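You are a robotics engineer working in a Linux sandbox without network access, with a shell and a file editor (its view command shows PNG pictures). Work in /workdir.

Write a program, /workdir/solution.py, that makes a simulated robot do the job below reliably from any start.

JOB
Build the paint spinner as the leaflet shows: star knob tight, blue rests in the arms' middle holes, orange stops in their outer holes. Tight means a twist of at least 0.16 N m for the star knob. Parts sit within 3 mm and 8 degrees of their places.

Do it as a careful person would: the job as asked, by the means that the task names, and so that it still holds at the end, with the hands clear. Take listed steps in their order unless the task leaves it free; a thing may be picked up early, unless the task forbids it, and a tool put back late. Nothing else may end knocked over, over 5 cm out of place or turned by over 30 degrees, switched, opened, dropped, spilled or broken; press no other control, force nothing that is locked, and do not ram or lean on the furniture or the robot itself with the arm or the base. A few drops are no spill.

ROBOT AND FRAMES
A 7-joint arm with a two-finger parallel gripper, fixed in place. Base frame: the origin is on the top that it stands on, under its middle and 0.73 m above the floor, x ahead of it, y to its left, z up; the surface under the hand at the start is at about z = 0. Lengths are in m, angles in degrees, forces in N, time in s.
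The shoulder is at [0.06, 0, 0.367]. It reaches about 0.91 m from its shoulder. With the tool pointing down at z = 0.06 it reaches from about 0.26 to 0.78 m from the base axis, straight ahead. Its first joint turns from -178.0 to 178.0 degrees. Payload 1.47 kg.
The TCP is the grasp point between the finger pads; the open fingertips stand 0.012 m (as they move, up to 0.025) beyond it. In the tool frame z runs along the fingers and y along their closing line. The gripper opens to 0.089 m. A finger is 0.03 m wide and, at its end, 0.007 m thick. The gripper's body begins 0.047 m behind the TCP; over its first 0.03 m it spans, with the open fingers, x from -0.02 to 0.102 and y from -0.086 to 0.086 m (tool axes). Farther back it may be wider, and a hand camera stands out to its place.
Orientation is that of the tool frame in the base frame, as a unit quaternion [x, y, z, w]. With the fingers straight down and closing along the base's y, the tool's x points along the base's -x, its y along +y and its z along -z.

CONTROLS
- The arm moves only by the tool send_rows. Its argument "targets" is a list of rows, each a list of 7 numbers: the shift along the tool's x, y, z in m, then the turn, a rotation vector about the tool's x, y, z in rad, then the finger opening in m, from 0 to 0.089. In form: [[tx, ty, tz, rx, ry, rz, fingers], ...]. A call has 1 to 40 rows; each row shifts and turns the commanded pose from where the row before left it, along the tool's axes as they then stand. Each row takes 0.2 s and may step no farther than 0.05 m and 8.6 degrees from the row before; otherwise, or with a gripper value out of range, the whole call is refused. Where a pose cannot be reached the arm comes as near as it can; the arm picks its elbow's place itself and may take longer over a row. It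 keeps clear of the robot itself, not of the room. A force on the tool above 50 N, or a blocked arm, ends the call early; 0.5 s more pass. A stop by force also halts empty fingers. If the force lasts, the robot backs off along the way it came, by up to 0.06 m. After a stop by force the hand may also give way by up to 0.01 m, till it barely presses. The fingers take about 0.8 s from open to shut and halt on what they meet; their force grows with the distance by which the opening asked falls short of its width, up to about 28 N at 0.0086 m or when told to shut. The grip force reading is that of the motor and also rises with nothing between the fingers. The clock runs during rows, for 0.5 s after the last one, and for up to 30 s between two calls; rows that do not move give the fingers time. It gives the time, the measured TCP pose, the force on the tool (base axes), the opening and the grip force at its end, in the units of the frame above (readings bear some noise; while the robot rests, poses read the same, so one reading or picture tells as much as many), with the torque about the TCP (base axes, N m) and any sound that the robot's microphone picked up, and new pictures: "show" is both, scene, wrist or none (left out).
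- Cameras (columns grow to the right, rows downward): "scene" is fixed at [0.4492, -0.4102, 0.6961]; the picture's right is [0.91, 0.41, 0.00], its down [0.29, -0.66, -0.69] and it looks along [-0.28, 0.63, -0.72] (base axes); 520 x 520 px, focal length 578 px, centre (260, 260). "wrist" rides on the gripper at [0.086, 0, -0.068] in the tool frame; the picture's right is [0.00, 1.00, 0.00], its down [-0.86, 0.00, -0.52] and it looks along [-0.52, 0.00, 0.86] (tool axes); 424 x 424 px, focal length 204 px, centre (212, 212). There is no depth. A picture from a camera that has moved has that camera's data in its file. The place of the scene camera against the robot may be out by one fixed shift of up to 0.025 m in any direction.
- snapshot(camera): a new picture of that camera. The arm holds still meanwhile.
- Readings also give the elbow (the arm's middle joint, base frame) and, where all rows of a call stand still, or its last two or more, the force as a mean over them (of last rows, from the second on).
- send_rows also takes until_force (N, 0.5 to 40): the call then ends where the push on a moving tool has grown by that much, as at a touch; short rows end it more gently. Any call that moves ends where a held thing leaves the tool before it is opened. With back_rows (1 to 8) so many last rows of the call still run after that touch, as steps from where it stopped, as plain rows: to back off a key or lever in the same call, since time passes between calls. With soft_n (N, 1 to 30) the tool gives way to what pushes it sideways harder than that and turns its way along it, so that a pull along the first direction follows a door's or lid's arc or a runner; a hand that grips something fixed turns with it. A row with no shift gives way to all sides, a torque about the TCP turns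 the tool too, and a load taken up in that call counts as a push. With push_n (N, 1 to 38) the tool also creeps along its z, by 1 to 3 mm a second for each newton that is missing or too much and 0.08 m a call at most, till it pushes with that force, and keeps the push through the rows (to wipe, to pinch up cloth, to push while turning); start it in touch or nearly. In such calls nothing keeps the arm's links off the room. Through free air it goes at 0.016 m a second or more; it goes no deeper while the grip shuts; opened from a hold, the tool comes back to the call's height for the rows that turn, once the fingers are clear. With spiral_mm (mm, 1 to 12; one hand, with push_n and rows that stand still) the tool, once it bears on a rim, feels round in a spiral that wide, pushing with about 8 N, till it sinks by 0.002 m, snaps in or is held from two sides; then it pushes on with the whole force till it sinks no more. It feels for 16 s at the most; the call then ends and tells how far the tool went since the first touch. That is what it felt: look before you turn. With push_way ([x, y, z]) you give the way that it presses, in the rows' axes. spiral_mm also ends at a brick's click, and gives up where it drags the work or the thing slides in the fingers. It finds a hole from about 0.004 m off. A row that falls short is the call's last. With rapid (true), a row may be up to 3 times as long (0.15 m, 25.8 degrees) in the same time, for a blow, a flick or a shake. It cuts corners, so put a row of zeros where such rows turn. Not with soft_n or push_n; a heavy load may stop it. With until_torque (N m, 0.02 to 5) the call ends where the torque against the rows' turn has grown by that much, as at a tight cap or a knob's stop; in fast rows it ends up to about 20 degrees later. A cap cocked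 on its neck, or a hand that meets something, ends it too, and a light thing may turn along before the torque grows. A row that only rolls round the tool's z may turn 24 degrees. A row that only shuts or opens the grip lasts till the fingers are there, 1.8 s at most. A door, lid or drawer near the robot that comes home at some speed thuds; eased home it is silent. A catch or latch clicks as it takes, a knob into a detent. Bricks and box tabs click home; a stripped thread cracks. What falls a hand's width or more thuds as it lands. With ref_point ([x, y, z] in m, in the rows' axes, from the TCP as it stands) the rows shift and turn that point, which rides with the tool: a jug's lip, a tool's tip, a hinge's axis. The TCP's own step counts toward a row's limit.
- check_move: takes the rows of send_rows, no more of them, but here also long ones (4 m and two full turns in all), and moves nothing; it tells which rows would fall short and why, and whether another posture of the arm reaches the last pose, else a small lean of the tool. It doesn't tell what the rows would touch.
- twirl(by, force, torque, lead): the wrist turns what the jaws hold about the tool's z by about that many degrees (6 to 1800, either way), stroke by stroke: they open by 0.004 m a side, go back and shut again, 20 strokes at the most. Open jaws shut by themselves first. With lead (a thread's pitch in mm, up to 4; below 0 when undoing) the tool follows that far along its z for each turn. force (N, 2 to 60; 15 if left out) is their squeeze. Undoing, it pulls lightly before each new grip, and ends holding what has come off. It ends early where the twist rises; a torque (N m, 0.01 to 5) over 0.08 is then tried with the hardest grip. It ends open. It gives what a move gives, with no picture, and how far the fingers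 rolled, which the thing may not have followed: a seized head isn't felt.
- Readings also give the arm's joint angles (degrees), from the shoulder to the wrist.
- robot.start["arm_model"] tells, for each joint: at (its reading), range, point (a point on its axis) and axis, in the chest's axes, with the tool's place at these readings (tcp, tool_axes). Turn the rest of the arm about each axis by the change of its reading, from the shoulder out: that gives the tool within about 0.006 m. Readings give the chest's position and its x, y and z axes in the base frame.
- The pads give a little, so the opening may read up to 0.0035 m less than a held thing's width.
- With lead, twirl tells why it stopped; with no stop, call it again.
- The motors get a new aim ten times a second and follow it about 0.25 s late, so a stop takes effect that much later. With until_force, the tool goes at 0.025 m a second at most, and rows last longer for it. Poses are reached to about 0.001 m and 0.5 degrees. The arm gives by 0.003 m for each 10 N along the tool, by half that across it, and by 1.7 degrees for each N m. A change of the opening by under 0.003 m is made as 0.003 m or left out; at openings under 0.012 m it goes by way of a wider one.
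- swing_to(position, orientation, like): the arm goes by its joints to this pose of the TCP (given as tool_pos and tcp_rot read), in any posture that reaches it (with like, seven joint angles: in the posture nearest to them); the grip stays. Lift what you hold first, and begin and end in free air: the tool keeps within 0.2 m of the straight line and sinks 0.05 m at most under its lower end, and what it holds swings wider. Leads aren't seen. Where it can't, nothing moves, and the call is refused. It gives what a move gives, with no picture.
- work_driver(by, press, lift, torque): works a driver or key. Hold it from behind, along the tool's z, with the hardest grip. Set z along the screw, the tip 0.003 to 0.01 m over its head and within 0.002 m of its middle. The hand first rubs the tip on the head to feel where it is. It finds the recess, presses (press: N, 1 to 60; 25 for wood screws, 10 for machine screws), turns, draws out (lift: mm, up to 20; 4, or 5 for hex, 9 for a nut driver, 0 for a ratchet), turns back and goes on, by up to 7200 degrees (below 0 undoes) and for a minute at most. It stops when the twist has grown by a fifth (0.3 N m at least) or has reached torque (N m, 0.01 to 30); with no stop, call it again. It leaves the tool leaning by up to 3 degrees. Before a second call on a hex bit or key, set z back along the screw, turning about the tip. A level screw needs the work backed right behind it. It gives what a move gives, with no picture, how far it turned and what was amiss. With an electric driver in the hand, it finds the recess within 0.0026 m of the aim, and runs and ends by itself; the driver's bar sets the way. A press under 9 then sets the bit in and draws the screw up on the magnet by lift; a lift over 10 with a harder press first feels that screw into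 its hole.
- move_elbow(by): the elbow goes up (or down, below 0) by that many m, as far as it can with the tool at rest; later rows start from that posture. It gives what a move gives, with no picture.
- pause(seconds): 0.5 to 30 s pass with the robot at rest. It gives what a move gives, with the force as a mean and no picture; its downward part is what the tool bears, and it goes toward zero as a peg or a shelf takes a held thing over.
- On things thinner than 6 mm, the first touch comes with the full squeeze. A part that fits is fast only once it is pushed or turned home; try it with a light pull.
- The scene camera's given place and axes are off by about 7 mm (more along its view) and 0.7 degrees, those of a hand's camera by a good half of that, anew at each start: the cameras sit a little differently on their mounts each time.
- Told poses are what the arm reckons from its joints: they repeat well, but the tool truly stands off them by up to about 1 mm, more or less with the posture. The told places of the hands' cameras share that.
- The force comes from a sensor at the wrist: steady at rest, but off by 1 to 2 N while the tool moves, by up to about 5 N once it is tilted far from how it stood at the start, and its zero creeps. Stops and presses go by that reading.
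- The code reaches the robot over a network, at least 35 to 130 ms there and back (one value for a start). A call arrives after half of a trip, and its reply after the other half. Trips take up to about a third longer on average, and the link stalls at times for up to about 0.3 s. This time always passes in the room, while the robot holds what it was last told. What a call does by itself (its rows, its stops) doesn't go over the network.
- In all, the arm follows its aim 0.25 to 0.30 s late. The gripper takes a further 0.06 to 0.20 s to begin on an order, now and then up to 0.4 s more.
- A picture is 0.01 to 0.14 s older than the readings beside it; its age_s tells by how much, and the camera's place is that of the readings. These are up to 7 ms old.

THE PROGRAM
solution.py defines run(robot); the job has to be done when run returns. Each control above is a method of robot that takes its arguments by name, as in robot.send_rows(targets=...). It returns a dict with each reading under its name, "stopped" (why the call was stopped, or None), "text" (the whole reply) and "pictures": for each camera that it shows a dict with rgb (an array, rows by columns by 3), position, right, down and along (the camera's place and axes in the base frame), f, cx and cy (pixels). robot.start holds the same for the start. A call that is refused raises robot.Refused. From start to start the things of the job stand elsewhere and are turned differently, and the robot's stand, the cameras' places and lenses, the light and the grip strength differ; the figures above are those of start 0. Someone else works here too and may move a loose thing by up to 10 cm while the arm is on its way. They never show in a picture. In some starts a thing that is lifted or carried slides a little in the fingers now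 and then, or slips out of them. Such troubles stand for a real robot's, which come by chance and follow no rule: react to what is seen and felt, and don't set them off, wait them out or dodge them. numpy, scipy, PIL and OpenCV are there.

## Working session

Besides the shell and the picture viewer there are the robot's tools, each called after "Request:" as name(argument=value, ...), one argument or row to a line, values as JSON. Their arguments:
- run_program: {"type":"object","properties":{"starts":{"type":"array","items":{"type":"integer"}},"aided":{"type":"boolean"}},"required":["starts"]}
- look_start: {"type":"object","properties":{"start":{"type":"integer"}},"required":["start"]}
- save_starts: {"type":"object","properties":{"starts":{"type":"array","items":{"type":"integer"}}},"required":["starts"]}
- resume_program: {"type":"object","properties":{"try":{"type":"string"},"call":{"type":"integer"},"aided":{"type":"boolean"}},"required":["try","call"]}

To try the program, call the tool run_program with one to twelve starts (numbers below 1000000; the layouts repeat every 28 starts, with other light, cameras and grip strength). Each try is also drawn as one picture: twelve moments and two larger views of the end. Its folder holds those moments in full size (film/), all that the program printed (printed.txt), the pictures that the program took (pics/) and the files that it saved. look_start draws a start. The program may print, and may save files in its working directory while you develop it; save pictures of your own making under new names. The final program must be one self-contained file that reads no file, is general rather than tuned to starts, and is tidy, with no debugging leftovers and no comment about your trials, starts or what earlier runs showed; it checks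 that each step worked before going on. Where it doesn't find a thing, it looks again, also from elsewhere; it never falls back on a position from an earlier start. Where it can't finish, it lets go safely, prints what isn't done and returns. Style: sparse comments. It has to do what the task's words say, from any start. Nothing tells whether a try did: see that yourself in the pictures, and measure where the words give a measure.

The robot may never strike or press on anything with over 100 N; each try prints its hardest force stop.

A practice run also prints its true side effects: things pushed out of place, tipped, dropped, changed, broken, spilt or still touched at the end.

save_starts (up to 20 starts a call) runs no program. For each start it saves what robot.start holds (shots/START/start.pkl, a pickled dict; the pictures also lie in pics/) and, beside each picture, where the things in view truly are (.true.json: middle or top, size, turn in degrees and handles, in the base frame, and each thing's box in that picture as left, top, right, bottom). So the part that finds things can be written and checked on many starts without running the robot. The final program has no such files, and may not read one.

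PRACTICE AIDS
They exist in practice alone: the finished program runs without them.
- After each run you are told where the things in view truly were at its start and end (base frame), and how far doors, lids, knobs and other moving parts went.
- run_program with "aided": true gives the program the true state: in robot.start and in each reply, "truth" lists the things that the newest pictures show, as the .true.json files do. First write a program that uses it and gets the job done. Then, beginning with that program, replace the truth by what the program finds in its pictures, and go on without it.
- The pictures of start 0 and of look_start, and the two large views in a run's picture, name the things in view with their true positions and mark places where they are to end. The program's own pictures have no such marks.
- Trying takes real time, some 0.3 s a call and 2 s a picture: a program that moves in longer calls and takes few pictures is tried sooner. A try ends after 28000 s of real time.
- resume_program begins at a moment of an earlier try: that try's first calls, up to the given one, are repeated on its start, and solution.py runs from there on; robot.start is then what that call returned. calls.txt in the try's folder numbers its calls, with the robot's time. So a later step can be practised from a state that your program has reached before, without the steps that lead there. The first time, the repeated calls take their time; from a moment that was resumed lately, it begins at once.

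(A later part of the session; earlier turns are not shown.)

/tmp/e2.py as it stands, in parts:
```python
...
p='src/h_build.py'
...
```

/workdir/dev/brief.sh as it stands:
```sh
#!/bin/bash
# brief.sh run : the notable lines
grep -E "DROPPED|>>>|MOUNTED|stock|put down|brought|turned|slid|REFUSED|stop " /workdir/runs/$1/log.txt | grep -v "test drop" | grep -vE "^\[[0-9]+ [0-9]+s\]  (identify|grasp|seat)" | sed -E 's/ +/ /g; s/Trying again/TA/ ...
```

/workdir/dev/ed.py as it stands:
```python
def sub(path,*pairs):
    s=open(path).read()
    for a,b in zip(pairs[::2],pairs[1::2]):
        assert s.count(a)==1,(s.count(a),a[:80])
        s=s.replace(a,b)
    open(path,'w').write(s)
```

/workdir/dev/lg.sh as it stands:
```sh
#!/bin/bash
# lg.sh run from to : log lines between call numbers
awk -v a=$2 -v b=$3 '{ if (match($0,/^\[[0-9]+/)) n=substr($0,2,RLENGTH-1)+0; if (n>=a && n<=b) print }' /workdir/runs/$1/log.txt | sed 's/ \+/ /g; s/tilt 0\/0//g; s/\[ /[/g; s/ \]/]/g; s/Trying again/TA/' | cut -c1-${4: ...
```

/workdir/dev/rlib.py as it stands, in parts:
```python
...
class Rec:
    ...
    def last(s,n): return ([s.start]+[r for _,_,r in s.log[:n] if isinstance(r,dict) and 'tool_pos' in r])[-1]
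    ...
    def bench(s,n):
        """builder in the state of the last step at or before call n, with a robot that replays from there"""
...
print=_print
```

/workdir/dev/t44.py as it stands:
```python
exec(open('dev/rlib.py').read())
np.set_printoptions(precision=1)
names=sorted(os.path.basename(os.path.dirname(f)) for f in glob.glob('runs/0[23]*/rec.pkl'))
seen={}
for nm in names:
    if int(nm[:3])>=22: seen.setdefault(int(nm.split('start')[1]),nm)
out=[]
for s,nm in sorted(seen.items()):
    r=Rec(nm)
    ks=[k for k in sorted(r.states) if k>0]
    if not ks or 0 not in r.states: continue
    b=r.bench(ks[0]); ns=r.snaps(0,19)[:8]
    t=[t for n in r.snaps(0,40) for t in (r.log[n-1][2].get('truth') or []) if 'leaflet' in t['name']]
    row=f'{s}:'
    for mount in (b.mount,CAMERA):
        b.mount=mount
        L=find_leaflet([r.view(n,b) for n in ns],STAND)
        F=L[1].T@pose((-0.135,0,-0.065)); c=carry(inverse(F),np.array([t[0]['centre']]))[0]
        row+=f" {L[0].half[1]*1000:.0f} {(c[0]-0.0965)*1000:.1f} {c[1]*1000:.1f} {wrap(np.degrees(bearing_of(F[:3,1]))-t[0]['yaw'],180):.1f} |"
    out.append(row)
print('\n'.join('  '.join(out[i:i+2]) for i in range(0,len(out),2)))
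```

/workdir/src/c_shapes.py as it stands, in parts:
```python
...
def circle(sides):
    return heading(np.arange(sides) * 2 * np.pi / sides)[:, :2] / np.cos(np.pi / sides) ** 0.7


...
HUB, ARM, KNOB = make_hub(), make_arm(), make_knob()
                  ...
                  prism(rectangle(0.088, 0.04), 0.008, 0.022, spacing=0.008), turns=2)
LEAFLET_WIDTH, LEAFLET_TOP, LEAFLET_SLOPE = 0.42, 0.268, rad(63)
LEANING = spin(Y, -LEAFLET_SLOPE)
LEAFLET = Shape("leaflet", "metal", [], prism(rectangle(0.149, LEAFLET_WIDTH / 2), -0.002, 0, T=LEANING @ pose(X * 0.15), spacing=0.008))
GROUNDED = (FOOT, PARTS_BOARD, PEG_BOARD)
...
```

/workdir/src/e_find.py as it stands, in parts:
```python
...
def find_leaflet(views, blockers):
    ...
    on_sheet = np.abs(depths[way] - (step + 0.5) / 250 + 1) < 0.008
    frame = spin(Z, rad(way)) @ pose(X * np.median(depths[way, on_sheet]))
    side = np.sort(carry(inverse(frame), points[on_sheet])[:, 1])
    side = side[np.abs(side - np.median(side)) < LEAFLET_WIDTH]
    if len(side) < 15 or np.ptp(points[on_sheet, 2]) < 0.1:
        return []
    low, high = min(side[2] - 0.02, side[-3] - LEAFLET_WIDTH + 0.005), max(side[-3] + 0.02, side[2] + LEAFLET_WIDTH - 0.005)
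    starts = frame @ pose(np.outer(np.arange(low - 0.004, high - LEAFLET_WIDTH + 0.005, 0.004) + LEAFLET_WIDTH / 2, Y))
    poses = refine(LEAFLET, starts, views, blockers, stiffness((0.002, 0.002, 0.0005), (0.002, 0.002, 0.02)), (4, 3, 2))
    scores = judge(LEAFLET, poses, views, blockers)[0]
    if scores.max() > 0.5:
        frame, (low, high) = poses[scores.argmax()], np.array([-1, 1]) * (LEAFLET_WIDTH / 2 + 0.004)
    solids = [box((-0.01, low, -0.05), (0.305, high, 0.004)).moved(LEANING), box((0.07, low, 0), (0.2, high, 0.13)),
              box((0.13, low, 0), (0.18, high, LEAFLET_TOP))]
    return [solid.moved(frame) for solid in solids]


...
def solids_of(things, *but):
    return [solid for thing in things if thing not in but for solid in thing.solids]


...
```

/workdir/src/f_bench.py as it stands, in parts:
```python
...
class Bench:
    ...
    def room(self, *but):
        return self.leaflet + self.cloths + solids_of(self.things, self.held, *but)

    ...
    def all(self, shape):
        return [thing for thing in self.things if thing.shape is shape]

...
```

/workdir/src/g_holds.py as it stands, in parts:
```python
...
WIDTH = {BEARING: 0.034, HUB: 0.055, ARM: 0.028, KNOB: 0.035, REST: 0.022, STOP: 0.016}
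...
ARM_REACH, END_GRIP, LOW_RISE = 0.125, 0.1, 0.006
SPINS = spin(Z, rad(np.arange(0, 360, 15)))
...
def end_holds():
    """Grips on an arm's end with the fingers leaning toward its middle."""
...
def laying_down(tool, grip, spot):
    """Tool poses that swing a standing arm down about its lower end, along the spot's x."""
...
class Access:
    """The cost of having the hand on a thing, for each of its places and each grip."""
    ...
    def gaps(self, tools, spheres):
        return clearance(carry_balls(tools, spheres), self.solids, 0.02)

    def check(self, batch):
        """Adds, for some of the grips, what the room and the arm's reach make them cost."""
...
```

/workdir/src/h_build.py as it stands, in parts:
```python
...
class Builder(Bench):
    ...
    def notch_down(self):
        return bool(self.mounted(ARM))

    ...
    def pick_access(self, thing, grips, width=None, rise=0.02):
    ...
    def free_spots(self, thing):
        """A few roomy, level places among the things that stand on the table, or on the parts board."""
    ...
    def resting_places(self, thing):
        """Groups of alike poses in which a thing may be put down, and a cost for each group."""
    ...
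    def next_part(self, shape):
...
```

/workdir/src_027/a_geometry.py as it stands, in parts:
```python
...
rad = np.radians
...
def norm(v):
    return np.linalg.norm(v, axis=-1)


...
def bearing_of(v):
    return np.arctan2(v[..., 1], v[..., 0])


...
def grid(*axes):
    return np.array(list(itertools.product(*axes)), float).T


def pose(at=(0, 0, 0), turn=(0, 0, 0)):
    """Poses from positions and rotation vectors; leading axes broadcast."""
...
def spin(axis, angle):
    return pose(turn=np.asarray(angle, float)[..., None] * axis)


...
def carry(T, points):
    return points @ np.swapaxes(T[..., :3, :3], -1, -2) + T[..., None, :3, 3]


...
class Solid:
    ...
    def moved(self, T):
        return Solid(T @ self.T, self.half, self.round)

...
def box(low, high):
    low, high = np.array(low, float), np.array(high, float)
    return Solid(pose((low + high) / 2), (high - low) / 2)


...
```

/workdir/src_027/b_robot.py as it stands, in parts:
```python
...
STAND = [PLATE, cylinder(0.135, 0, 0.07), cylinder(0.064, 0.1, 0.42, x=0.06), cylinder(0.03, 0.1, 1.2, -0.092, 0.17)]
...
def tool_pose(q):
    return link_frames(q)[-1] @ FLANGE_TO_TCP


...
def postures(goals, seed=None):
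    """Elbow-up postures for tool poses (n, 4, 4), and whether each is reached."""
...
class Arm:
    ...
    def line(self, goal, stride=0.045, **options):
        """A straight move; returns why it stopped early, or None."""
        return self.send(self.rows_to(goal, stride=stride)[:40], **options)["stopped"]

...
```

```bash
cd /workdir && export OMP_NUM_THREADS=1 OPENBLAS_NUM_THREADS=1; sed -i 's/stiffness((0.002, 0.002, 0.0005), (0.002, 0.002, 0.02)), (4, 3, 2))/stiffness(0.002, 0.015), (5, 4, 3, 2))/' src/e_find.py; sed -i 's/180):.1f} |"/180):.1f} t{np.degrees(turn_of(spin(Z,-bearing_of(F[:3,0]))@F))[1]:.1f} z{F[2,3]*1000:.0f}|"/' dev/t44.py; python3 dev/t44.py
```

```text
3: 214 -5.3 0.4 0.3 t2.3 z5| 214 -6.5 3.7 0.2 t0.8 z0|  4: 214 -6.0 -1.2 -0.0 t2.8 z5| 229 -4.8 -5.8 -1.0 t0.0 z0|
7: 214 -5.8 0.3 0.3 t3.0 z4| 214 -0.8 -1.7 0.5 t1.6 z4|  9: 214 -5.9 0.2 0.3 t2.8 z3| 214 -3.2 -1.6 0.2 t3.5 z2|
16: 214 -3.7 0.2 -0.7 t1.8 z4| 214 -4.3 -2.1 0.3 t-0.4 z2|  19: 214 -4.6 0.1 -0.2 t2.6 z4| 214 -10.3 0.4 -0.4 t3.1 z1|
20: 214 -5.2 0.1 -0.1 t2.2 z4| 246 -10.3 -34.8 -1.0 t0.0 z0|  22: 214 -4.2 -0.8 0.0 t1.8 z-1| 240 5.8 23.0 1.0 t0.0 z0|
28: 214 -5.9 -0.0 -0.1 t2.8 z3| 214 -6.6 -0.7 0.0 t2.7 z-1|  29: 214 -4.1 0.8 -0.3 t1.9 z1| 219 -3.4 4.9 0.0 t0.0 z0|
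30: 214 -5.1 0.7 -0.5 t2.9 z4| 273 8.6 18.2 -1.0 t0.0 z0|  33: 214 -5.3 0.3 0.1 t2.7 z4| 214 -7.4 -0.2 0.0 t2.4 z2|
34: 214 -5.5 0.3 0.1 t2.7 z4| 214 -6.3 -1.2 0.5 t2.3 z5|  36: 214 -4.5 -0.4 -0.3 t1.9 z2| 214 0.6 0.9 -0.2 t-0.1 z4|
37: 214 -5.6 0.6 0.4 t2.6 z3| 214 -2.0 0.1 0.2 t2.6 z5|  38: 214 -5.8 -0.8 0.1 t2.8 z4| 241 -12.8 32.7 0.0 t0.0 z0|
39: 214 -6.0 -0.2 0.3 t2.8 z4| 214 -7.3 -0.3 0.3 t2.9 z3|  40: 214 -5.7 0.6 -0.4 t2.8 z4| 214 -4.5 5.3 -0.8 t2.3 z-1|
41: 214 -6.3 0.4 0.3 t2.8 z4| 214 -3.9 1.8 0.3 t2.2 z4|  42: 214 -4.9 1.1 0.1 t2.7 z3| 263 -2.0 22.4 0.0 t0.0 z0|
43: 214 -3.8 -0.0 -0.1 t2.6 z5| 214 -2.8 -4.3 0.3 t1.9 z5|  44: 214 -3.3 -0.4 -0.8 t1.4 z5| 214 -5.7 0.7 -0.6 t0.9 z7|
45: 214 -6.4 -0.2 0.5 t3.0 z4| 214 -4.1 1.7 0.4 t3.0 z0|  46: 214 -6.0 -1.1 -0.3 t2.8 z4| 214 4.6 -1.8 -0.2 t0.0 z4|
49: 214 -2.3 -1.0 0.3 t1.3 z0| 231 -0.9 -13.6 -1.0 t0.0 z0|  51: 214 -6.3 0.2 -0.2 t2.8 z4| 219 -10.3 -6.2 0.0 t0.0 z0|
52: 214 -6.2 0.1 0.5 t2.7 z3| 214 -9.7 -0.1 0.8 t2.2 z-2|  53: 214 -6.8 -0.4 0.3 t2.6 z4| 214 -10.1 2.4 0.3 t1.4 z3|
54: 214 -5.9 -0.1 0.2 t2.1 z1| 230 2.9 -15.6 0.0 t0.0 z0|  55: 214 -5.0 -0.0 0.3 t2.4 z4| 214 1.2 2.2 -0.3 t1.9 z5|
```

```bash
cd /workdir && export OMP_NUM_THREADS=1 OPENBLAS_NUM_THREADS=1; sed -i 's/0.42, 0.268, rad(63)/0.42, 0.268, rad(60)/' src/c_shapes.py; sed -i 's/stiffness(0.002, 0.015), (5, 4, 3, 2))/stiffness((0.003, 0.002, 0.001), (0.003, 0.003, 0.02)), (5, 4, 3, 2))/' src/e_find.py; python3 dev/t44.py
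```

```text
3: 214 0.1 0.5 0.5 t-0.0 z4| 214 -3.5 3.2 0.7 t-0.3 z0|  4: 214 0.8 -1.2 -0.0 t-0.2 z4| 229 1.8 -5.8 -1.0 t0.0 z0|
7: 214 0.9 0.3 0.3 t0.0 z4| 214 2.9 -2.0 0.6 t-0.0 z4|  9: 214 0.9 0.2 0.3 t-0.2 z3| 214 4.0 -1.6 0.2 t0.4 z2|
16: 214 0.4 0.4 -0.5 t-0.1 z4| 292 3.0 -39.7 -1.0 t0.0 z0|  19: 214 2.1 0.1 -0.1 t-0.3 z4| 214 -2.2 0.1 -0.1 t0.4 z-2|
20: 214 0.2 0.2 0.0 t-0.1 z4| 246 -4.9 -35.5 0.0 t0.0 z0|  22: 214 1.7 -0.7 -0.1 t-0.5 z0| 236 12.9 19.0 0.0 t0.0 z0|
28: 214 0.9 -0.0 -0.1 t-0.2 z3| 214 0.2 -0.6 0.0 t-0.2 z-0|  29: 214 1.3 1.0 -0.4 t-0.2 z3| 221 4.1 0.4 0.0 t0.0 z0|
30: 214 1.9 0.7 -0.5 t-0.1 z3| 266 14.3 25.1 -1.0 t0.0 z0|  33: 214 1.6 0.3 0.1 t-0.2 z3| 214 -0.6 -0.2 0.1 t-0.2 z2|
34: 214 1.2 0.3 0.1 t-0.2 z3| 214 1.4 -1.3 0.2 t-0.4 z2|  36: 214 1.2 -0.2 -0.3 t-0.4 z3| 247 7.0 8.1 -1.0 t0.0 z0|
37: 214 1.2 0.6 0.4 t-0.3 z3| 214 4.9 0.1 0.1 t-0.3 z4|  38: 214 1.1 -0.8 0.0 t-0.1 z3| 236 -5.7 26.8 -1.0 t0.0 z0|
39: 214 1.0 -0.2 0.2 t-0.2 z3| 214 -0.1 -0.3 0.3 t-0.1 z2|  40: 214 1.1 0.6 -0.4 t-0.2 z4| 214 2.1 5.4 -0.8 t-0.3 z-0|
41: 214 0.1 0.4 0.4 t-0.0 z3| 214 1.6 1.7 0.6 t-0.2 z4|  42: 214 1.8 1.1 0.1 t-0.2 z3| 263 5.0 22.4 0.0 t0.0 z0|
43: 214 2.9 -0.0 -0.0 t-0.2 z4| 231 8.2 -16.3 0.0 t0.0 z0|  44: 214 -0.3 -0.0 -0.6 t0.0 z4| 214 -3.4 1.3 -0.5 t-0.2 z1|
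45: 214 0.5 -0.2 0.5 t-0.1 z4| 214 3.0 1.8 0.4 t0.0 z0|  46: 214 0.7 -1.2 -0.3 t-0.2 z4| 214 5.2 0.7 -0.1 t-0.1 z4|
49: 214 2.7 -0.7 0.1 t-0.6 z0| 230 5.4 -12.0 0.0 t0.0 z0|  51: 214 0.5 0.2 -0.2 t-0.2 z4| 214 -0.8 -1.4 0.1 t-0.3 z-2|
52: 214 0.6 0.1 0.5 t-0.2 z3| 214 -3.2 0.0 0.8 t-0.3 z-0|  53: 214 -0.4 -0.4 0.2 t-0.2 z4| 214 -6.1 2.6 -0.2 t-0.4 z3|
54: 214 0.5 0.1 0.3 t-0.4 z1| 230 8.4 -15.6 0.0 t0.0 z0|  55: 214 1.5 0.0 0.3 t-0.3 z4| 214 7.5 2.3 -0.5 t-0.6 z4|
```

```bash
cd /workdir && export OMP_NUM_THREADS=1 OPENBLAS_NUM_THREADS=1; python3 - <<'E'
exec(open('dev/ed.py').read())
sub('src/c_shapes.py',"T=LEANING @ pose(X * 0.15)","T=LEANING @ pose(X * 0.154)")
sub('src/e_find.py',"""box((-0.01, low, -0.05), (0.305, high, 0.004)).moved(LEANING), box((0.07, low, 0), (0.2, high, 0.13)),
              box((0.13, low, 0), (0.18, high, LEAFLET_TOP))]""","""box((-0.01, low, -0.05), (0.31, high, 0.003)).moved(LEANING), box((0.08, low, 0), (0.2, high, 0.13)),
              box((0.15, low, 0), (0.2, high, LEAFLET_TOP))]""")
E
sed -i 's/F=L\[1\].T@pose((-0.135,0,-0.065))/F=L[1].T@pose((-0.14,0,-0.065))/; s/for mount in (b.mount,CAMERA)/for mount in (b.mount,)/; s/out\[i:i+2\]/out[i:i+4]/; s/len(out),2)/len(out),4)/' dev/t44.py; python3 dev/t44.py; dev/brief.sh 032_start41; dev/brief.sh 032_start42; grep -m3 REFUSED runs/032_start41/log.txt
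```

```text
3: 214 2.2 0.5 0.4 t-0.0 z2|  4: 214 2.5 -1.2 -0.0 t-0.1 z2|  7: 214 2.8 0.2 0.3 t0.1 z1|  9: 214 2.7 0.2 0.3 t-0.1 z0|
16: 214 2.6 0.4 -0.6 t-0.0 z1|  19: 214 3.9 0.1 -0.1 t-0.1 z1|  20: 214 2.3 0.2 -0.0 t-0.1 z1|  22: 214 2.4 -0.6 -0.1 t-0.1 z0|
28: 214 2.7 -0.0 -0.1 t-0.0 z0|  29: 214 2.6 0.9 -0.4 t0.0 z1|  30: 214 3.6 0.7 -0.5 t0.0 z1|  33: 214 3.3 0.3 0.1 t-0.1 z1|
34: 214 3.0 0.3 0.1 t-0.1 z1|  36: 214 2.5 -0.1 -0.3 t-0.1 z2|  37: 214 2.9 0.6 0.4 t-0.1 z1|  38: 214 2.9 -0.8 0.1 t-0.0 z1|
39: 214 2.6 -0.2 0.3 t-0.1 z1|  40: 214 3.0 0.6 -0.4 t-0.1 z1|  41: 214 2.1 0.4 0.4 t0.0 z1|  42: 214 3.5 1.1 0.1 t-0.0 z1|
43: 214 4.8 0.0 -0.0 t-0.1 z2|  44: 214 2.0 -0.1 -0.6 t0.0 z2|  45: 214 2.3 -0.2 0.5 t0.0 z1|  46: 214 2.7 -1.1 -0.3 t-0.1 z1|
49: 214 3.1 -0.7 0.2 t-0.0 z1|  51: 214 2.3 0.2 -0.2 t-0.0 z1|  52: 214 2.4 0.1 0.4 t-0.1 z1|  53: 214 1.5 -0.4 0.3 t-0.1 z1|
54: 214 1.4 0.0 0.2 t0.0 z-0|  55: 214 3.3 0.0 0.3 t-0.2 z2|
31 stock {};47 DROPPED bearing [362.3 14.1 143.7];72 stock {};115 M bearing;131 DROPPED hub [438.5 -28.6 177.7];159 stock {};TA: the hub is not where it was;185 stock {};TA: the hub is not where it was;212 stock {};TA: the hub is not where it was;237 stock {'hub': 0};TA: a hub is missing;259 stock {};TA: the hub is not where it was;287 stock {};TA: the hub is not where it was;315 stock {};355 M hub;389 M arm;409 DROPPED arm [431.8 9.5 180.5];434 stock {};8x  REFUSED swing_to it found no way there; nothing moved;TA: no way to stand the arm on its end;468 put down;8x  REFUSED swing_to it found no way there; nothing moved;TA: no way to stand the arm on its end;501 put down;5x  REFUSED swing_to it found no way there; nothing moved;TA: no way to stand the arm on its end;530 put down;552 turned over [0.1, 0.1, 0.6]; stop 573 swing_to the held thing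 left the tool; the commanded pose i [0.0, -0.2, 0.6] [0.;TA: the arm stopped on its way: the held thing left the tool; the commanded pose is now th;596 stock {}; REFUSED swing_to it found no way there; nothing moved;622 put down;622 brought out arm;655 M arm;17x TA: no way to take the knob;Not mounted: 1 knob, 4 rest, 4 stop.;END calls 728 pictures 224;
32 stock {};53 slid [32.5 32.5 0. ] 0;80 DROPPED bearing [252.3 208.5 178.4];106 stock {};146 M bearing;165 DROPPED hub [195. 266.8 148.4];193 stock {};227 M hub;246 DROPPED arm [234.2 174.7 178.5];272 stock {};3x  REFUSED swing_to it found no way there; nothing moved;TA: no way to stand the arm on its end;304 put down;328 put down;328 brought out arm;328 turned over [-1.0, 0.4, 0.2];351 put down;351 brought out arm;351 turned over [-0.9, 0.9, 0.0];374 put down;374 brought out arm;374 turned over [-1.0, 0.5, 0.3];398 put down;398 brought out arm;398 turned over [-0.8, 0.1, -0.7];420 put down;420 brought out arm;420 turned over [-0.7, 0.7, 0.2];TA: no grip serves to mount the arm;3x  REFUSED swing_to it found no way there; nothing moved;TA: no way to stand the arm on its end;448 put down;470 put down;470 brought out arm;470 turned over [-0.4, 0.6, -0.3];495 put down;495 brought out arm;495 turned over [-0.6, 0.3, -0.3];522 put down;522 brought out arm;522 turned over [-0.2, 0.4, -0.6];544 put down;544 brought out arm;544 turned over [0.0, 0.3, -0.7];569 put down;569 brought out arm;569 turned over [0.1, 0.0, -1.0];TA: no grip serves to mount the arm;3x  REFUSED swing_to it found no way there; nothing moved;TA: no way to stand the arm on its end;598 put down;621 put down;621 brought out arm;621 turned over [-0.3, 0.7, -0.4];645 put down;645 brought out arm;645 turned over [-0.1, 0.5, -0.7];668 put down;668 brought out arm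;668 turned over [-0.5, 0.9, -0.9];693 put down;693 brought out arm;693 turned over [-0.5, 0.9, -0.4]; REFUSED swing_to it found no way there; nothing moved;722 put down;722 brought out arm;722 turned over [-0.8, 0.4, -0.8];TA: no grip serves to mount the arm;3x  REFUSED swing_to it found no way there; nothing moved;TA: no way to stand the arm on its end;754 put down;778 put down;778 brought out arm;778 turned over [-0.6, 0.5, -0.9];801 put down;801 brought out arm;801 turned over [-0.7, 0.2, -0.6];828 put down;828 brought out arm;828 turned over [-0.8, 0.6, -0.6];851 put down;851 brought out arm;851 turned over [-0.4, 0.7, -0.4];875 put down;875 brought out arm;875 turned over [-0.7, 1.4, -0.1];TA: no grip serves to mount the arm;902 turned over [-0.6, 0.7, -0.6];920 DROPPED arm [181.4 273.6 171. ];946 stock {};982 M arm;1017 M arm;1036 DROPPED knob [211.9 299.4 156.9];1064 stock {};3x  REFUSED swing_to it found no way there; nothing moved;1096 put down;2x  REFUSED swing_to it found no way there; nothing moved;1124 put down; stop 1157 twirl the twist at the wrist rose to the torque asked fo [-0.9, 2.1, -0.1] [0.2;1164 M knob;1184 DROPPED rest [296.6 286.3 176.2];1210 stock {};1238 put down;1238 brought out rest;1273 M rest;1305 M rest;1334 M rest;1367 M rest;1394 put down;1417 DROPPED stop [387. 137.4 171.5];1443 stock {};1469 put down; REFUSED swing_to it found no way there; nothing moved;1502 M stop;1532 M stop;1557 M stop;1587 M stop;The paint spinner is built.;END calls 1597 pictures 301;
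   REFUSED 452 swing_to it found no way there; nothing moved
   REFUSED 453 swing_to it found no way there; nothing moved
   REFUSED 454 swing_to it found no way there; nothing moved
```

```bash
cd /workdir && export OMP_NUM_THREADS=1 OPENBLAS_NUM_THREADS=1; cat > dev/t45.py <<'E'
exec(open('dev/rlib.py').read())
np.set_printoptions(precision=0)
for nm in sorted(os.path.basename(os.path.dirname(f)) for f in glob.glob('runs/0[23]*/rec.pkl')):
    if int(nm[:3])<23: continue
    r=Rec(nm); last=None
    for n,(name,k,rep) in enumerate(r.log,1):
        if isinstance(rep,str) and name=='swing_to':
            l=r.last(n); T=pose(k['position'],Rotation.from_quat(k['orientation']).as_rotvec())
            if last!=n-1: print(nm,n,'from',np.array(l['tool_pos'])*1000,np.array(l['joint angles']),rep[:60])
            print('     to',T[:3,3]*1000,np.array(k['like']),'down',round(-T[2,2],2)); last=n
E
python3 dev/t45.py | head -90
```

```text
023_start16 229 from [ 85. 375. 317.] [ 95. -29.   5. 154. -42.  44. -91.] it found no way there; nothing moved
     to [ 95. 361. 106.] [ 96.  18.  -3. 169.  14. -38.   6.] down 0.86
     to [105. 361. 106.] [ 55.  19.   9. 166. -33. -33. -10.] down 0.86
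023_start22 394 from [ 286. -104.  139.] [-35. -18.  -0. 173.  48.  31.  56.] it found no way there; nothing moved
     to [379. 138. 167.] [  -2.   45.    5.  101.   28.  104. -161.] down 0.26
     to [363. 120. 167.] [ -17.   32.    6.  125.   43.   89. -162.] down 0.26
     to [337. 285. 167.] [  12.   42.    7.  107.   43.   94. -155.] down 0.26
026_start36 381 from [424.  97. 213.] [-22.   1.   8. 169. -58. -39.  -9.] it found no way there; nothing moved
     to [377. 143. 177.] [ 11.   8.   2. 134.  22.  62.  28.] down 0.87
     to [340. 247. 170.] [ 35.  -6.   5. 159. -43.  13. -25.] down 0.94
026_start38 295 from [ 98. 442.  98.] [ 85.  27.   1. 120.  -2.  47.  -4.] it found no way there; nothing moved
     to [293. 298. 162.] [ 82.  45.  -6. 102. -35. 100. 157.] down 0.26
026_start38 308 from [326. 248. 130.] [   6.   43.    8.  114.   43.   88. -160.] it found no way there; nothing moved
     to [293. 299. 382.] [ 85.  22.  -7. 100. -41. 120. 142.] down 0.26
026_start39 243 from [324.  22. 104.] [  9.  -4.  -3. 169.  68.  16.  55.] it found no way there; nothing moved
     to [248.   5.  83.] [  6.  -7.  -1. 178.  89.  15.  32.] down 0.96
026_start39 290 from [123. 414. 219.] [ 66.   3.   9. 133.  19.  50.  61.] it found no way there; nothing moved
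     to [358. 167. 167.] [   2.   43.    5.  104.   30.  102. -161.] down 0.26
026_start43 367 from [136. 442. 147.] [ 72.  21.   5. 120.   9.  52.  28.] it found no way there; nothing moved
     to [160. 290. 163.] [106.  35.  -5. 121. -36.  92. 163.] down 0.26
032_start41 452 from [390.  91.  91.] [ 69.  24. -26. 165.  44. -25.  25.] it found no way there; nothing moved
     to [293.  64. 211.] [ 99. -21. -37. 169. 115. -48. -41.] down 0.87
     to [390.  91. 311.] [ 94. -18. -46. 139. 127. -54. -79.] down 0.87
     to [390.  91. 311.] [ 94. -18. -46. 139. 127. -54. -79.] down 0.87
     to [390.  91. 311.] [ 94. -18. -46. 139. 127. -54. -79.] down 0.87
     to [390.  91. 311.] [ 94. -18. -46. 139. 127. -54. -79.] down 0.87
     to [390.  91. 311.] [ 94. -18. -46. 139. 127. -54. -79.] down 0.87
     to [293.  64. 211.] [ 99. -21. -37. 169. 115. -48. -41.] down 0.87
     to [293.  64. 211.] [ 99. -21. -37. 169. 115. -48. -41.] down 0.87
032_start41 483 from [398. 106.  91.] [ 62.  24. -19. 164.  42. -29.  20.] it found no way there; nothing moved
     to [397. 106. 311.] [ 85. -14. -38. 138. 130. -49. -86.] down 0.86
     to [397. 106. 311.] [ 85. -14. -38. 138. 130. -49. -86.] down 0.86
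     to [397. 106. 311.] [ 85. -14. -38. 138. 130. -49. -86.] down 0.86
     to [397. 106. 311.] [ 85. -14. -38. 138. 130. -49. -86.] down 0.86
     to [397. 106. 311.] [ 85. -14. -38. 138. 130. -49. -86.] down 0.86
     to [397. 106. 311.] [ 85. -14. -38. 138. 130. -49. -86.] down 0.86
032_start41 490 from [301.  77. 210.] [ 83. -17. -20. 168. 116. -41. -47.] it found no way there; nothing moved
     to [509. 164. 344.] [ 31. -18. -12. 147.  58.  16.   1.] down 0.71
032_start41 492 from [301.  77. 261.] [ 81. -26. -20. 162. 126. -50. -64.] it found no way there; nothing moved
     to [544.  55. 388.] [  31.  -14.   -4.  147. -108.   60.  -45.] down 0.17
032_start41 517 from [404. 105. 141.] [118.  13. -90. 161.  21.   8.  23.] it found no way there; nothing moved
     to [405. 104. 311.] [ 153.   41. -136.  150.   27.   51.   12.] down 0.97
     to [404. 105. 361.] [ 155.   43. -141.  144.   23.   59.   13.] down 0.97
     to [404. 105. 361.] [ 155.   43. -141.  144.   23.   59.   13.] down 0.97
     to [404. 105. 361.] [ 155.   43. -141.  144.   23.   59.   13.] down 0.97
     to [404. 105. 361.] [ 155.   43. -141.  144.   23.   59.   13.] down 0.97
032_start41 613 from [536. 107. 101.] [ 14.  26.  -1. 124.   0.  30.  67.] it found no way there; nothing moved
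     to [476. 151. 223.] [ -1.   2.   2. 146. -91. -16. -23.] down 0.82
032_start42 292 from [121. 482.  90.] [  66.   75.   10.   48.   16.  112. -154.] it found no way there; nothing moved
     to [ 66. 388. 293.] [ 78.  26.   1.  94.  15. 108.  17.] down 0.64
     to [ 34. 397. 293.] [ 77.  22.   2. 101.  24. 102.  28.] down 0.64
032_start42 295 from [121. 482. 210.] [  64.   62.   13.   54.   17.  119. -149.] it found no way there; nothing moved
     to [ 36. 418. 293.] [ 73.  19.   2. 105.  32.  95.  36.] down 0.64
032_start42 436 from [120. 484.  93.] [  66.   74.   10.   50.   16.  110. -153.] it found no way there; nothing moved
     to [ 67. 391. 294.] [ 78.  26.   1.  93.  15. 109.  17.] down 0.64
     to [ 36. 400. 294.] [ 76.  22.   2. 100.  24. 102.  28.] down 0.64
032_start42 439 from [120. 484. 212.] [  64.   60.   13.   55.   17.  118. -148.] it found no way there; nothing moved
     to [ 38. 420. 294.] [ 72.  20.   2. 104.  32.  96.  36.] down 0.64
032_start42 586 from [120. 485.  94.] [  66.   74.   11.   50.   16.  111. -154.] it found no way there; nothing moved
     to [ 37. 401. 294.] [ 76.  22.   2. 100.  24. 102.  28.] down 0.64
     to [ 57. 403. 294.] [ 79.  28.   1.  90.  16. 109.  19.] down 0.64
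032_start42 589 from [121. 485. 214.] [  64.   61.   14.   54.   17.  118. -149.] it found no way there; nothing moved
     to [ 40. 420. 294.] [ 72.  20.   2. 104.  32.  96.  36.] down 0.64
032_start42 712 from [140. 299.  92.] [120.   7. -40. 166.   4.   2.  30.] it found no way there; nothing moved
     to [-191.  287.  388.] [131. -18.   0. 125.   0.  74.  40.] down 1.0
032_start42 742 from [119. 485.  92.] [  66.   74.   10.   49.   16.  111. -153.] it found no way there; nothing moved
     to [ 67. 391. 294.] [ 78.  26.   1.  93.  15. 109.  17.] down 0.64
     to [ 36. 400. 294.] [ 76.  22.   2. 100.  24. 102.  28.] down 0.64
032_start42 745 from [119. 485. 212.] [  64.   61.   13.   55.   17.  118. -148.] it found no way there; nothing moved
     to [ 38. 420. 294.] [ 72.  20.   2. 104.  32.  96.  36.] down 0.64
032_start42 1086 from [198. 323.  91.] [ 65.  26.   1. 125.   2.  59.   3.] it found no way there; nothing moved
     to [118. 425.  98.] [  54.   35.    9.  118.   43.   62. -151.] down 0.65
     to [ 46. 425.  98.] [121.  33.  -9. 122. -48.  59. 149.] down 0.65
     to [ 88. 379. 150.] [  60.   20.    4.  131.   47.   65. -152.] down 0.65
032_start42 1114 from [ 66. 416.  96.] [ 96.  18.   0. 144. -99.  30. -32.] it found no way there; nothing moved
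     to [ 83. 406. 157.] [ 80.   6.   3. 165. -11. -23.   2.] down 0.85
032_start42 1116 from [ 66. 415. 145.] [ 95.   7.   1. 147. -88.  29. -46.] it found no way there; nothing moved
     to [  2. 362. 107.] [ 72.  20.   9. 166. -32. -34. -10.] down 0.85
032_start42 1488 from [119. 412.  96.] [ 68.  20.  10. 136.  23.  30.  56.] it found no way there; nothing moved
     to [297.  98. 293.] [  -7.   17.    3.  122.   26.  112. -162.] down 0.26
032_start44 318 from [222. 430. 170.] [ 69.  12.   0. 130.  -0.  37.  81.] it found no way there; nothing moved
     to [211. 417. 136.] [147.  42. -50. 153.  40. -20.  35.] down 0.71
032_start44 330 from [210. 440.  86.] [ 97.  39. -10. 112. -40.  59. 146.] it found no way there; nothing moved
     to [129. 397. 103.] [ 63.  31.   5. 118.  25.  62.   0.] down 0.8
     to [ 81. 369. 153.] [103.   2.  -3. 152. -69.  39. -68.] down 0.8
032_start44 359 from [403. 149.  92.] [ 66.  19. -27. 159.  34. -13.  14.] it found no way there; nothing moved
     to [403. 149. 312.] [ 154.   48. -128.  152.   38.   47.    4.] down 0.93
     to [403. 149. 312.] [ 154.   48. -128.  152.   38.   47.    4.] down 0.93
032_start44 362 from [403. 149.  92.] [ 66.  19. -27. 159.  34. -13.  14.] it found no way there; nothing moved
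     to [403. 149. 311.] [ 154.   48. -128.  152.   37.   47.    4.] down 0.93Exception ignored on flushing sys.stdout:
BrokenPipeError: [Errno 32] Broken pipe
```

```bash
cd /workdir && export OMP_NUM_THREADS=1 OPENBLAS_NUM_THREADS=1; cat > dev/t46.py <<'E'
exec(open('dev/rlib.py').read())
np.set_printoptions(precision=0)
Q=[];B=[];S=[]
for nm in sorted(os.path.basename(os.path.dirname(f)) for f in glob.glob('runs/0[123]*/rec.pkl')):
    try: r=Rec(nm)
    except Exception: continue
    for n,(name,k,rep) in enumerate(r.log,1):
        if name=='swing_to':
            a=r.last(n-1)['joint angles']
            if isinstance(rep,str): B.append((a,k['like']))
            else: S.append((a,k['like'],rep['joint angles']))
        if isinstance(rep,dict) and 'joint angles' in rep: Q.append(rep['joint angles'])
pickle.dump((np.array(Q),np.array(B),np.array(S)),open('dev/swings.pkl','wb'))
Q,B,S=map(np.array,(Q,B,S)); print(len(Q),len(B),len(S))
for j in range(-180,180,20):
    m=(Q[:,6]>=j)&(Q[:,6]<j+20)
    if m.any(): print(j,m.sum(),Q[m,5].min(),Q[m,5].max())
d=np.abs(S[:,1]-S[:,2]).max(1); print('far from like',(d>15).sum()); 
for s in S[d>40][:12]: print(s[1],s[2])
def shape(a,b):
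    q=np.linspace(rad(a),rad(b),40); P=tool_pose(q)[:,:3,3]; L=np.linspace(P[0],P[-1],200)
    return norm(P[:,None]-L).min(1).max(), min(P[0,2],P[-1,2])-P[:,2].min(), np.abs(np.array(b)-a).max()
sb=np.array([shape(*x) for x in B]); ss=np.array([shape(x[0],x[2]) for x in S[::3]])
np.set_printoptions(precision=3)
print('ok',np.percentile(ss,[50,90,99,100],axis=0))
u=np.unique(np.round(np.c_[sb[:,:2]*1000,sb[:,2],B[:,1,3:]]/3)*3,axis=0); np.set_printoptions(precision=0); print(u)
E
python3 dev/t46.py
```

```text
19132 219 6455
-180 105 10.7 101.4
-160 361 -16.3 119.0
-140 382 -3.1 107.0
-120 279 0.8 72.0
-100 906 1.4 70.6
-80 442 -50.5 62.7
-60 723 -65.8 74.0
-40 1221 -52.6 99.3
-20 4699 -55.9 123.4
0 4259 -37.5 87.9
20 1327 -38.7 122.2
40 1628 -11.5 118.9
60 1180 -7.8 73.9
80 847 0.9 72.0
100 268 1.9 70.7
120 300 -11.6 88.7
140 143 -16.1 110.8
160 62 -13.2 99.6
far from like 34
[ 36. -12.  -0. 159.  -0.  34.  61.] [ 70. -10.  -0. 159.   0.  31.  16.]
[ 36. -12.  -0. 158.  -0.  34.  59.] [ 86.  16.   1. 139.  -1.  25.  -0.]
ok [[  0.008   0.     49.8  ]
 [  0.039   0.    123.3  ]
 [  0.137   0.007 226.933]
 [  0.548   0.048 264.4  ]]
[[   0.    0.    9.  123.  -36.   93.  162.]
 [   0.    0.   24.  177.   90.   15.   33.]
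 [   9.    6.  147.  123.  -48.   60.  150.]
 [  15.    0.  156.  132.   48.   66. -153.]
 [  15.    0.  183.  105.   33.   96.   36.]
 [  15.    0.  186.  105.   33.   96.   36.]
 [  15.    6.  153.  117.   42.   63. -150.]
 [  18.    0.  186.  105.   33.   96.   36.]
 [  18.    0.  213.  153.  -69.   39.  -69.]
 [  21.    0.  171.   90.   15.  108.   18.]
 [  21.    0.  171.   93.   15.  108.   18.]
 [  21.   12.  285.   99.   39.   99. -153.]
 [  24.    0.   57.  159.  -42.   12.  -24.]
 [  24.    0.   81.  165.  -33.  -33.   -9.]
 [  24.    0.  171.   93.   15.  108.   18.]
 [  27.    0.  180.   99.   24.  102.   27.]
 [  27.    0.  183.   99.   24.  102.   27.]
 [  27.    0.  183.  102.   24.  102.   27.]
 [  27.    0.  216.  126.   42.   90. -162.]
 [  30.    0.   45.  150.   27.   51.   12.]
 [  30.    0.  180.  159.   24.   57.   27.]
 [  30.    0.  180.  159.   24.   60.   27.]
 [  33.    0.   51.  144.   24.   60.   12.]
 [  33.    9.  162.  102.  -36.   99.  156.]
 [  36.    3.  225.  126.   45.   87. -162.]
 [  36.   21.   63.  165.  -33.  -33.   -9.]
 [  39.    3.  222.  105.   30.  102. -162.]
 [  45.    0.  216.  102.   27.  105. -162.]
 [  45.    0.  222.  102.   30.  102. -162.]
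 [  45.   15.  144.  117.   24.   63.    0.]
 [  48.    0.   60.  147.   57.   15.    0.]
 [  57.   33.  135.  120.  -36.   93.  162.]
 [  63.    0.  219.  123.   27.  111. -162.]
 [  66.    0.  216.  123.   27.  111. -162.]
 [  69.    0.   72.  168.  114.  -48.  -42.]
 [  69.    0.  186.  159.   24.   60.   27.]
 [  75.    0.   93.  147.  -90.  -15.  -24.]
 [  75.    0.  108.  138.  129.  -48.  -87.]
 [  75.    0.  210.   96.   30.  117. -153.]
 [  75.    0.  210.  108.   42.   93. -156.]
 [  75.    0.  303.   99.  -42.  120.  141.]
 [  75.    9.  102.  153.   36.   48.    3.]
 [  75.    9.  102.  153.   39.   48.    3.]
 [  75.   12.   87.  165.  -12.  -24.    3.]
 [  81.    0.  105.  138.  126.  -54.  -78.]
 [  84.   75.   78.  153.   39.  -21.   36.]
 [  87.    0.   72.  126.    0.   75.   39.]
 [  90.    0.   96.  168.   15.  -39.    6.]
 [ 123.   36.  102.  135.   21.   63.   27.]
 [ 255.    0.  234.  147. -108.   60.  -45.]
 [ 351.    0.  180.  162.    0.   12.    0.]
 [ 510.    0.  237.  159.   39.   30.   45.]
 [ 528.    0.  234.  165.   -0.    9.   42.]
 [ 534.    0.  234.  162.   -0.   12.   84.]
 [ 543.    0.  237.  159.  -39.   27.  -45.]
 [ 543.    0.  240.  165.   -0.    9.  -84.]
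 [ 549.    0.  240.  162.   -0.   12. -123.]]
```

```bash
cd /workdir && export OMP_NUM_THREADS=1 OPENBLAS_NUM_THREADS=1; dev/lg.sh 032_start42 272 380 | grep -vE "confirm|spinner" | head -30; cat > dev/t47.py <<'E'
exec(open('dev/rlib.py').read())
np.set_printoptions(precision=2)
r=Rec('032_start42'); print(sorted(r.states)[:14]); b=r.bench(425)
th=[t for t in b.all(ARM)]; print([(t.middle,t.T[2,2],np.degrees(bearing_of(t.T[:3,0]))) for t in th])
thing=b.next_part(ARM); self=b
spots = np.array([T for spot in self.free_spots(thing) for T in spot @ SPINS[::12]]).reshape(-1, 4, 4)
print([(np.round(s[:3,3]*1000),round(np.degrees(bearing_of(s[:3,0])))) for s in spots[::2]])
turned = spin(X, np.pi * self.notch_down()) @ pose(-ARM.middle)
places = spots @ pose((-0.105, 0, 0.003), -Y * rad(70)) @ pose(X * ARM_REACH) @ turned
grips, costs = end_holds()
pick, stand = self.pick_access(thing, grips), Access(WIDTH[ARM], places, grips, self.room(thing), 0.03, steep=-0.4)
for e in (pick,stand): e.check(np.arange(len(grips)))
x, depth, azimuth, side, lean = grid((0, 0.005, 0.01), (0.003, 0.006), (0, np.pi), (0, np.pi), rad([0, 15, 30, 45, 60]))
for g in range(len(grips)):
    ok=[]
    for i in np.flatnonzero(np.isfinite(stand.cost[:,g])):
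        q, reached = postures(laying_down(stand.tools[i,g], grips[g], spots[i]), stand.q[i,g])
        if reached.all() and self.arm.gaps(q[:-1], WIDTH[ARM], np.zeros((0, 4)), self.room(thing)).min() > 0.004: ok.append(int(i))
    if x[g]==0 and (np.isfinite(pick.cost[:,g]).any() or ok): print(x[g],depth[g],round(azimuth[g]),round(side[g]),round(np.degrees(lean[g])),'pick',pick.cost[:,g].min().round(1),'stand',np.isfinite(stand.cost[:,g]).sum(),ok)
E
python3 dev/t47.py
```

```text
[272 452s] inspected 0 0
[272 452s] stock {} leaflet 3 cloths 6
[276 474s] identify arm 2 0.65 err [0.6 -1. 0.6] tilt 180/180 yaw -0.3 true [29. 388. 15.]
[289 494s] grasp arm tool az -135 lean 60 side -0 grip [45.2 -0. 102.7] pitch -120.0 w 0.0281
 REFUSED 292 swing_to it found no way there; nothing moved
 REFUSED 293 swing_to it found no way there; nothing moved
 REFUSED 295 swing_to it found no way there; nothing moved
>>> TA: no way to stand the arm on its end
[304 513s] put down tool az -135 lean 60 side 0 grip [45.2 -0. 102.7] pitch -120.0 w 0.0363
[308 520s] identify arm 2 0.62 err [-0.5 -1.6 0.2] tilt 180/180 yaw -0.4 true [181. 278. 7.]
[316 534s] grasp arm tool az -133 lean 0 side -8 grip [59.4 0. 16.2] pitch 180.0 w 0.0287
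[328 555s] put down tool az 30 lean -0 side -0 grip [59.4 0. 16.2] pitch 180.0 w 0.0363
[328 555s] brought out arm
[328 555s] turned over [-1.0, 0.4, 0.2] tool az 30 lean -0 side -0 grip [59.4 0. 16.2] pitch 180.0 w 0.0363
[332 560s] identify arm 2 0.72 err [-0.5 -1.4 -0.6] tilt 180/180 yaw 0.4 true [197. 313. 7.]
[340 574s] grasp arm tool az 30 lean -0 side 0 grip [45. 0. 16.1] pitch 180.0 w 0.0281
[351 591s] put down tool az 46 lean -0 side 0 grip [45. 0. 16.1] pitch 180.0 w 0.0363
[351 591s] brought out arm
[351 591s] turned over [-0.9, 0.9, 0.0] tool az 46 lean -0 side 0 grip [45. 0. 16.1] pitch 180.0 w 0.0363
[355 596s] identify arm 2 0.73 err [-0.1 -1.1 0.1] tilt 180/180 yaw -0.4 true [173. 336. 7.]
[363 609s] grasp arm tool az 45 lean -0 side 0 grip [45.5 0. 13.2] pitch 180.0 w 0.0281
[374 626s] put down tool az 46 lean 0 side 0 grip [45.5 0. 13.2] pitch 180.0 w 0.0363
[374 626s] brought out arm
[374 626s] turned over [-1.0, 0.5, 0.3] tool az 46 lean 0 side 0 grip [45.5 0. 13.2] pitch 180.0 w 0.0363
[378 631s] identify arm 2 0.74 err [0.5 -1.2 -0.2] tilt 180/180 yaw 0.6 true [173. 336. 7.]
[0, 83, 146, 168, 227, 249, 304, 420, 448, 569, 598, 722, 754, 875]
[(array([0.03, 0.39, 0.02]), np.float64(-0.9999998215178921), np.float64(45.38747534782908)), (array([0.17, 0.34, 0.01]), np.float64(-0.9999980012572091), np.float64(-134.35495963647776))]
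[(array([ 26., 390.,   8.]), 46), (array([ 26., 413.,   8.]), -149), (array([ 26., 367.,   8.]), 61), (array([ 60., 379.,   8.]), 61), (array([ 49., 368.,   8.]), 76)]
0.0 0.003 0 0 0 pick inf stand 1 [2]
0.0 0.003 0 0 15 pick inf stand 4 [2]
0.0 0.003 0 0 30 pick inf stand 4 [2]
0.0 0.003 0 0 45 pick inf stand 6 [2]
0.0 0.003 0 0 60 pick inf stand 10 [2, 3, 6]
0.0 0.003 0 3 0 pick 0.1 stand 1 []
0.0 0.003 0 3 30 pick inf stand 1 [3]
0.0 0.003 0 3 45 pick inf stand 5 [0, 3, 6]
0.0 0.003 0 3 60 pick inf stand 6 [0, 3, 6]
0.0 0.003 3 0 0 pick inf stand 1 [2]
0.0 0.003 3 0 15 pick inf stand 5 [2, 7]
0.0 0.003 3 0 30 pick inf stand 5 [2, 7]
0.0 0.003 3 0 45 pick inf stand 7 [2, 7]
0.0 0.003 3 0 60 pick inf stand 10 [2, 3, 6, 7]
0.0 0.003 3 3 0 pick 1.0 stand 0 []
0.0 0.003 3 3 30 pick inf stand 1 [3]
0.0 0.003 3 3 45 pick inf stand 5 [0, 3, 6]
0.0 0.003 3 3 60 pick inf stand 5 [0, 3, 6]
0.0 0.006 0 0 0 pick inf stand 1 [2]
0.0 0.006 0 0 15 pick inf stand 4 [2]
0.0 0.006 0 0 30 pick inf stand 4 [2]
0.0 0.006 0 0 45 pick inf stand 6 [2]
0.0 0.006 0 0 60 pick inf stand 10 [2, 3, 6]
0.0 0.006 0 3 0 pick 0.1 stand 1 []
0.0 0.006 0 3 30 pick inf stand 1 [3]
0.0 0.006 0 3 45 pick inf stand 5 [0, 3, 6]
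0.0 0.006 0 3 60 pick inf stand 6 [0, 3, 6]
0.0 0.006 3 0 0 pick inf stand 1 [2]
0.0 0.006 3 0 15 pick inf stand 5 [2, 7]
0.0 0.006 3 0 30 pick inf stand 5 [2, 7]
0.0 0.006 3 0 45 pick inf stand 7 [2, 7]
0.0 0.006 3 0 60 pick inf stand 10 [2, 3, 6, 7]
0.0 0.006 3 3 0 pick 1.3 stand 0 []
0.0 0.006 3 3 30 pick inf stand 1 [3]
0.0 0.006 3 3 45 pick inf stand 5 [0, 3, 6]
0.0 0.006 3 3 60 pick inf stand 5 [0, 3, 6]
```

```bash
cd /workdir && export OMP_NUM_THREADS=1 OPENBLAS_NUM_THREADS=1; cat >> dev/t47.py <<'E'
print('----')
groups=self.resting_places(thing)
P=np.concatenate([p for p,_ in groups]); keep=np.flatnonzero(P[:,2,2]<-0.99)
rest=Access(WIDTH[ARM],P[keep],grips,self.room(thing),0.02); rest.check(np.arange(len(grips)))
for g in range(len(grips)):
    if side[g]>1 and np.isfinite(rest.cost[:,g]).any(): print(x[g],depth[g],round(azimuth[g]),round(np.degrees(lean[g])),np.flatnonzero(np.isfinite(rest.cost[:,g])),'pick',pick.cost[:,g].min().round(1),'stand',np.flatnonzero(np.isfinite(stand.cost[:,g])))
E
python3 dev/t47.py | sed -n '/----/,$p'; python3 - <<'E'
exec(open('/workdir/dev/rlib.py').read())
r=Rec('032_start42'); b=r.bench(425)
im=np.full((700,700,3),255,'u1'); f=lambda p:(int(350-p[1]*500),int(500-p[0]*500))
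for s in STAND+b.leaflet+b.cloths+solids_of(b.things):
    if s.round: cv2.circle(im,f(s.T[:3,3]),int(s.half[0]*500),(0,0,0))
    else: 
        c=carry(s.T,np.array(list(itertools.product((-1,1),repeat=3)))*s.half); cv2.polylines(im,[cv2.convexHull(np.array([f(p) for p in c]))],True,(0,0,255) if s in b.cloths else (0,0,0))
for s in b.free_spots(b.next_part(ARM)): cv2.line(im,f(s[:3,3]-0.125*s[:3,0]),f(s[:3,3]+0.125*s[:3,0]),(255,0,0))
Image.fromarray(im).save('/workdir/pics/m.png')
E
```

```text
----
0.0 0.003 0 0 [1 2 5 7 9] pick 0.1 stand [2]
0.0 0.003 0 15 [3] pick inf stand []
0.0 0.003 3 0 [1 2] pick 1.0 stand []
0.0 0.003 3 15 [3] pick inf stand []
0.0 0.006 0 0 [1 2 5 7 9] pick 0.1 stand [2]
0.0 0.006 3 0 [1 2] pick 1.3 stand []
0.005 0.003 0 0 [1 2 5 7 9] pick 0.1 stand [2]
0.005 0.003 0 15 [3] pick inf stand []
0.005 0.003 0 30 [3] pick inf stand [3]
0.005 0.003 3 0 [1 2] pick 0.6 stand []
0.005 0.003 3 15 [3] pick inf stand []
0.005 0.003 3 30 [3] pick inf stand [3]
0.005 0.006 0 0 [1 2 5 7 9] pick 0.1 stand [2]
0.005 0.006 0 15 [3] pick inf stand []
0.005 0.006 3 0 [1 2] pick 0.7 stand []
0.005 0.006 3 15 [3] pick inf stand []
0.01 0.003 0 0 [1 2 4 5 6 7 8 9] pick 0.1 stand [2]
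0.01 0.003 0 15 [3] pick inf stand []
0.01 0.003 0 30 [3] pick inf stand [3]
0.01 0.003 0 45 [0 3] pick 4.5 stand [0 3 4 6 9]
0.01 0.003 0 60 [0 2] pick 3.3 stand [0 3 4 6 8 9]
0.01 0.003 3 0 [1 2 4 6 8] pick 0.3 stand []
0.01 0.003 3 15 [3] pick 5.5 stand []
0.01 0.003 3 30 [3] pick inf stand [3]
0.01 0.003 3 45 [0 3] pick 2.8 stand [0 3 4 6 9]
0.01 0.006 0 0 [1 2 4 5 6 7 8 9] pick 0.1 stand [2]
0.01 0.006 0 15 [3] pick inf stand []
0.01 0.006 0 30 [3] pick inf stand [3]
0.01 0.006 0 45 [3] pick inf stand [0 3 4 6 9]
0.01 0.006 0 60 [0 2] pick 3.5 stand [0 3 4 6 8 9]
0.01 0.006 3 0 [1 2 4 6 8] pick 0.4 stand []
0.01 0.006 3 15 [3] pick inf stand []
0.01 0.006 3 30 [3] pick inf stand [3]
```

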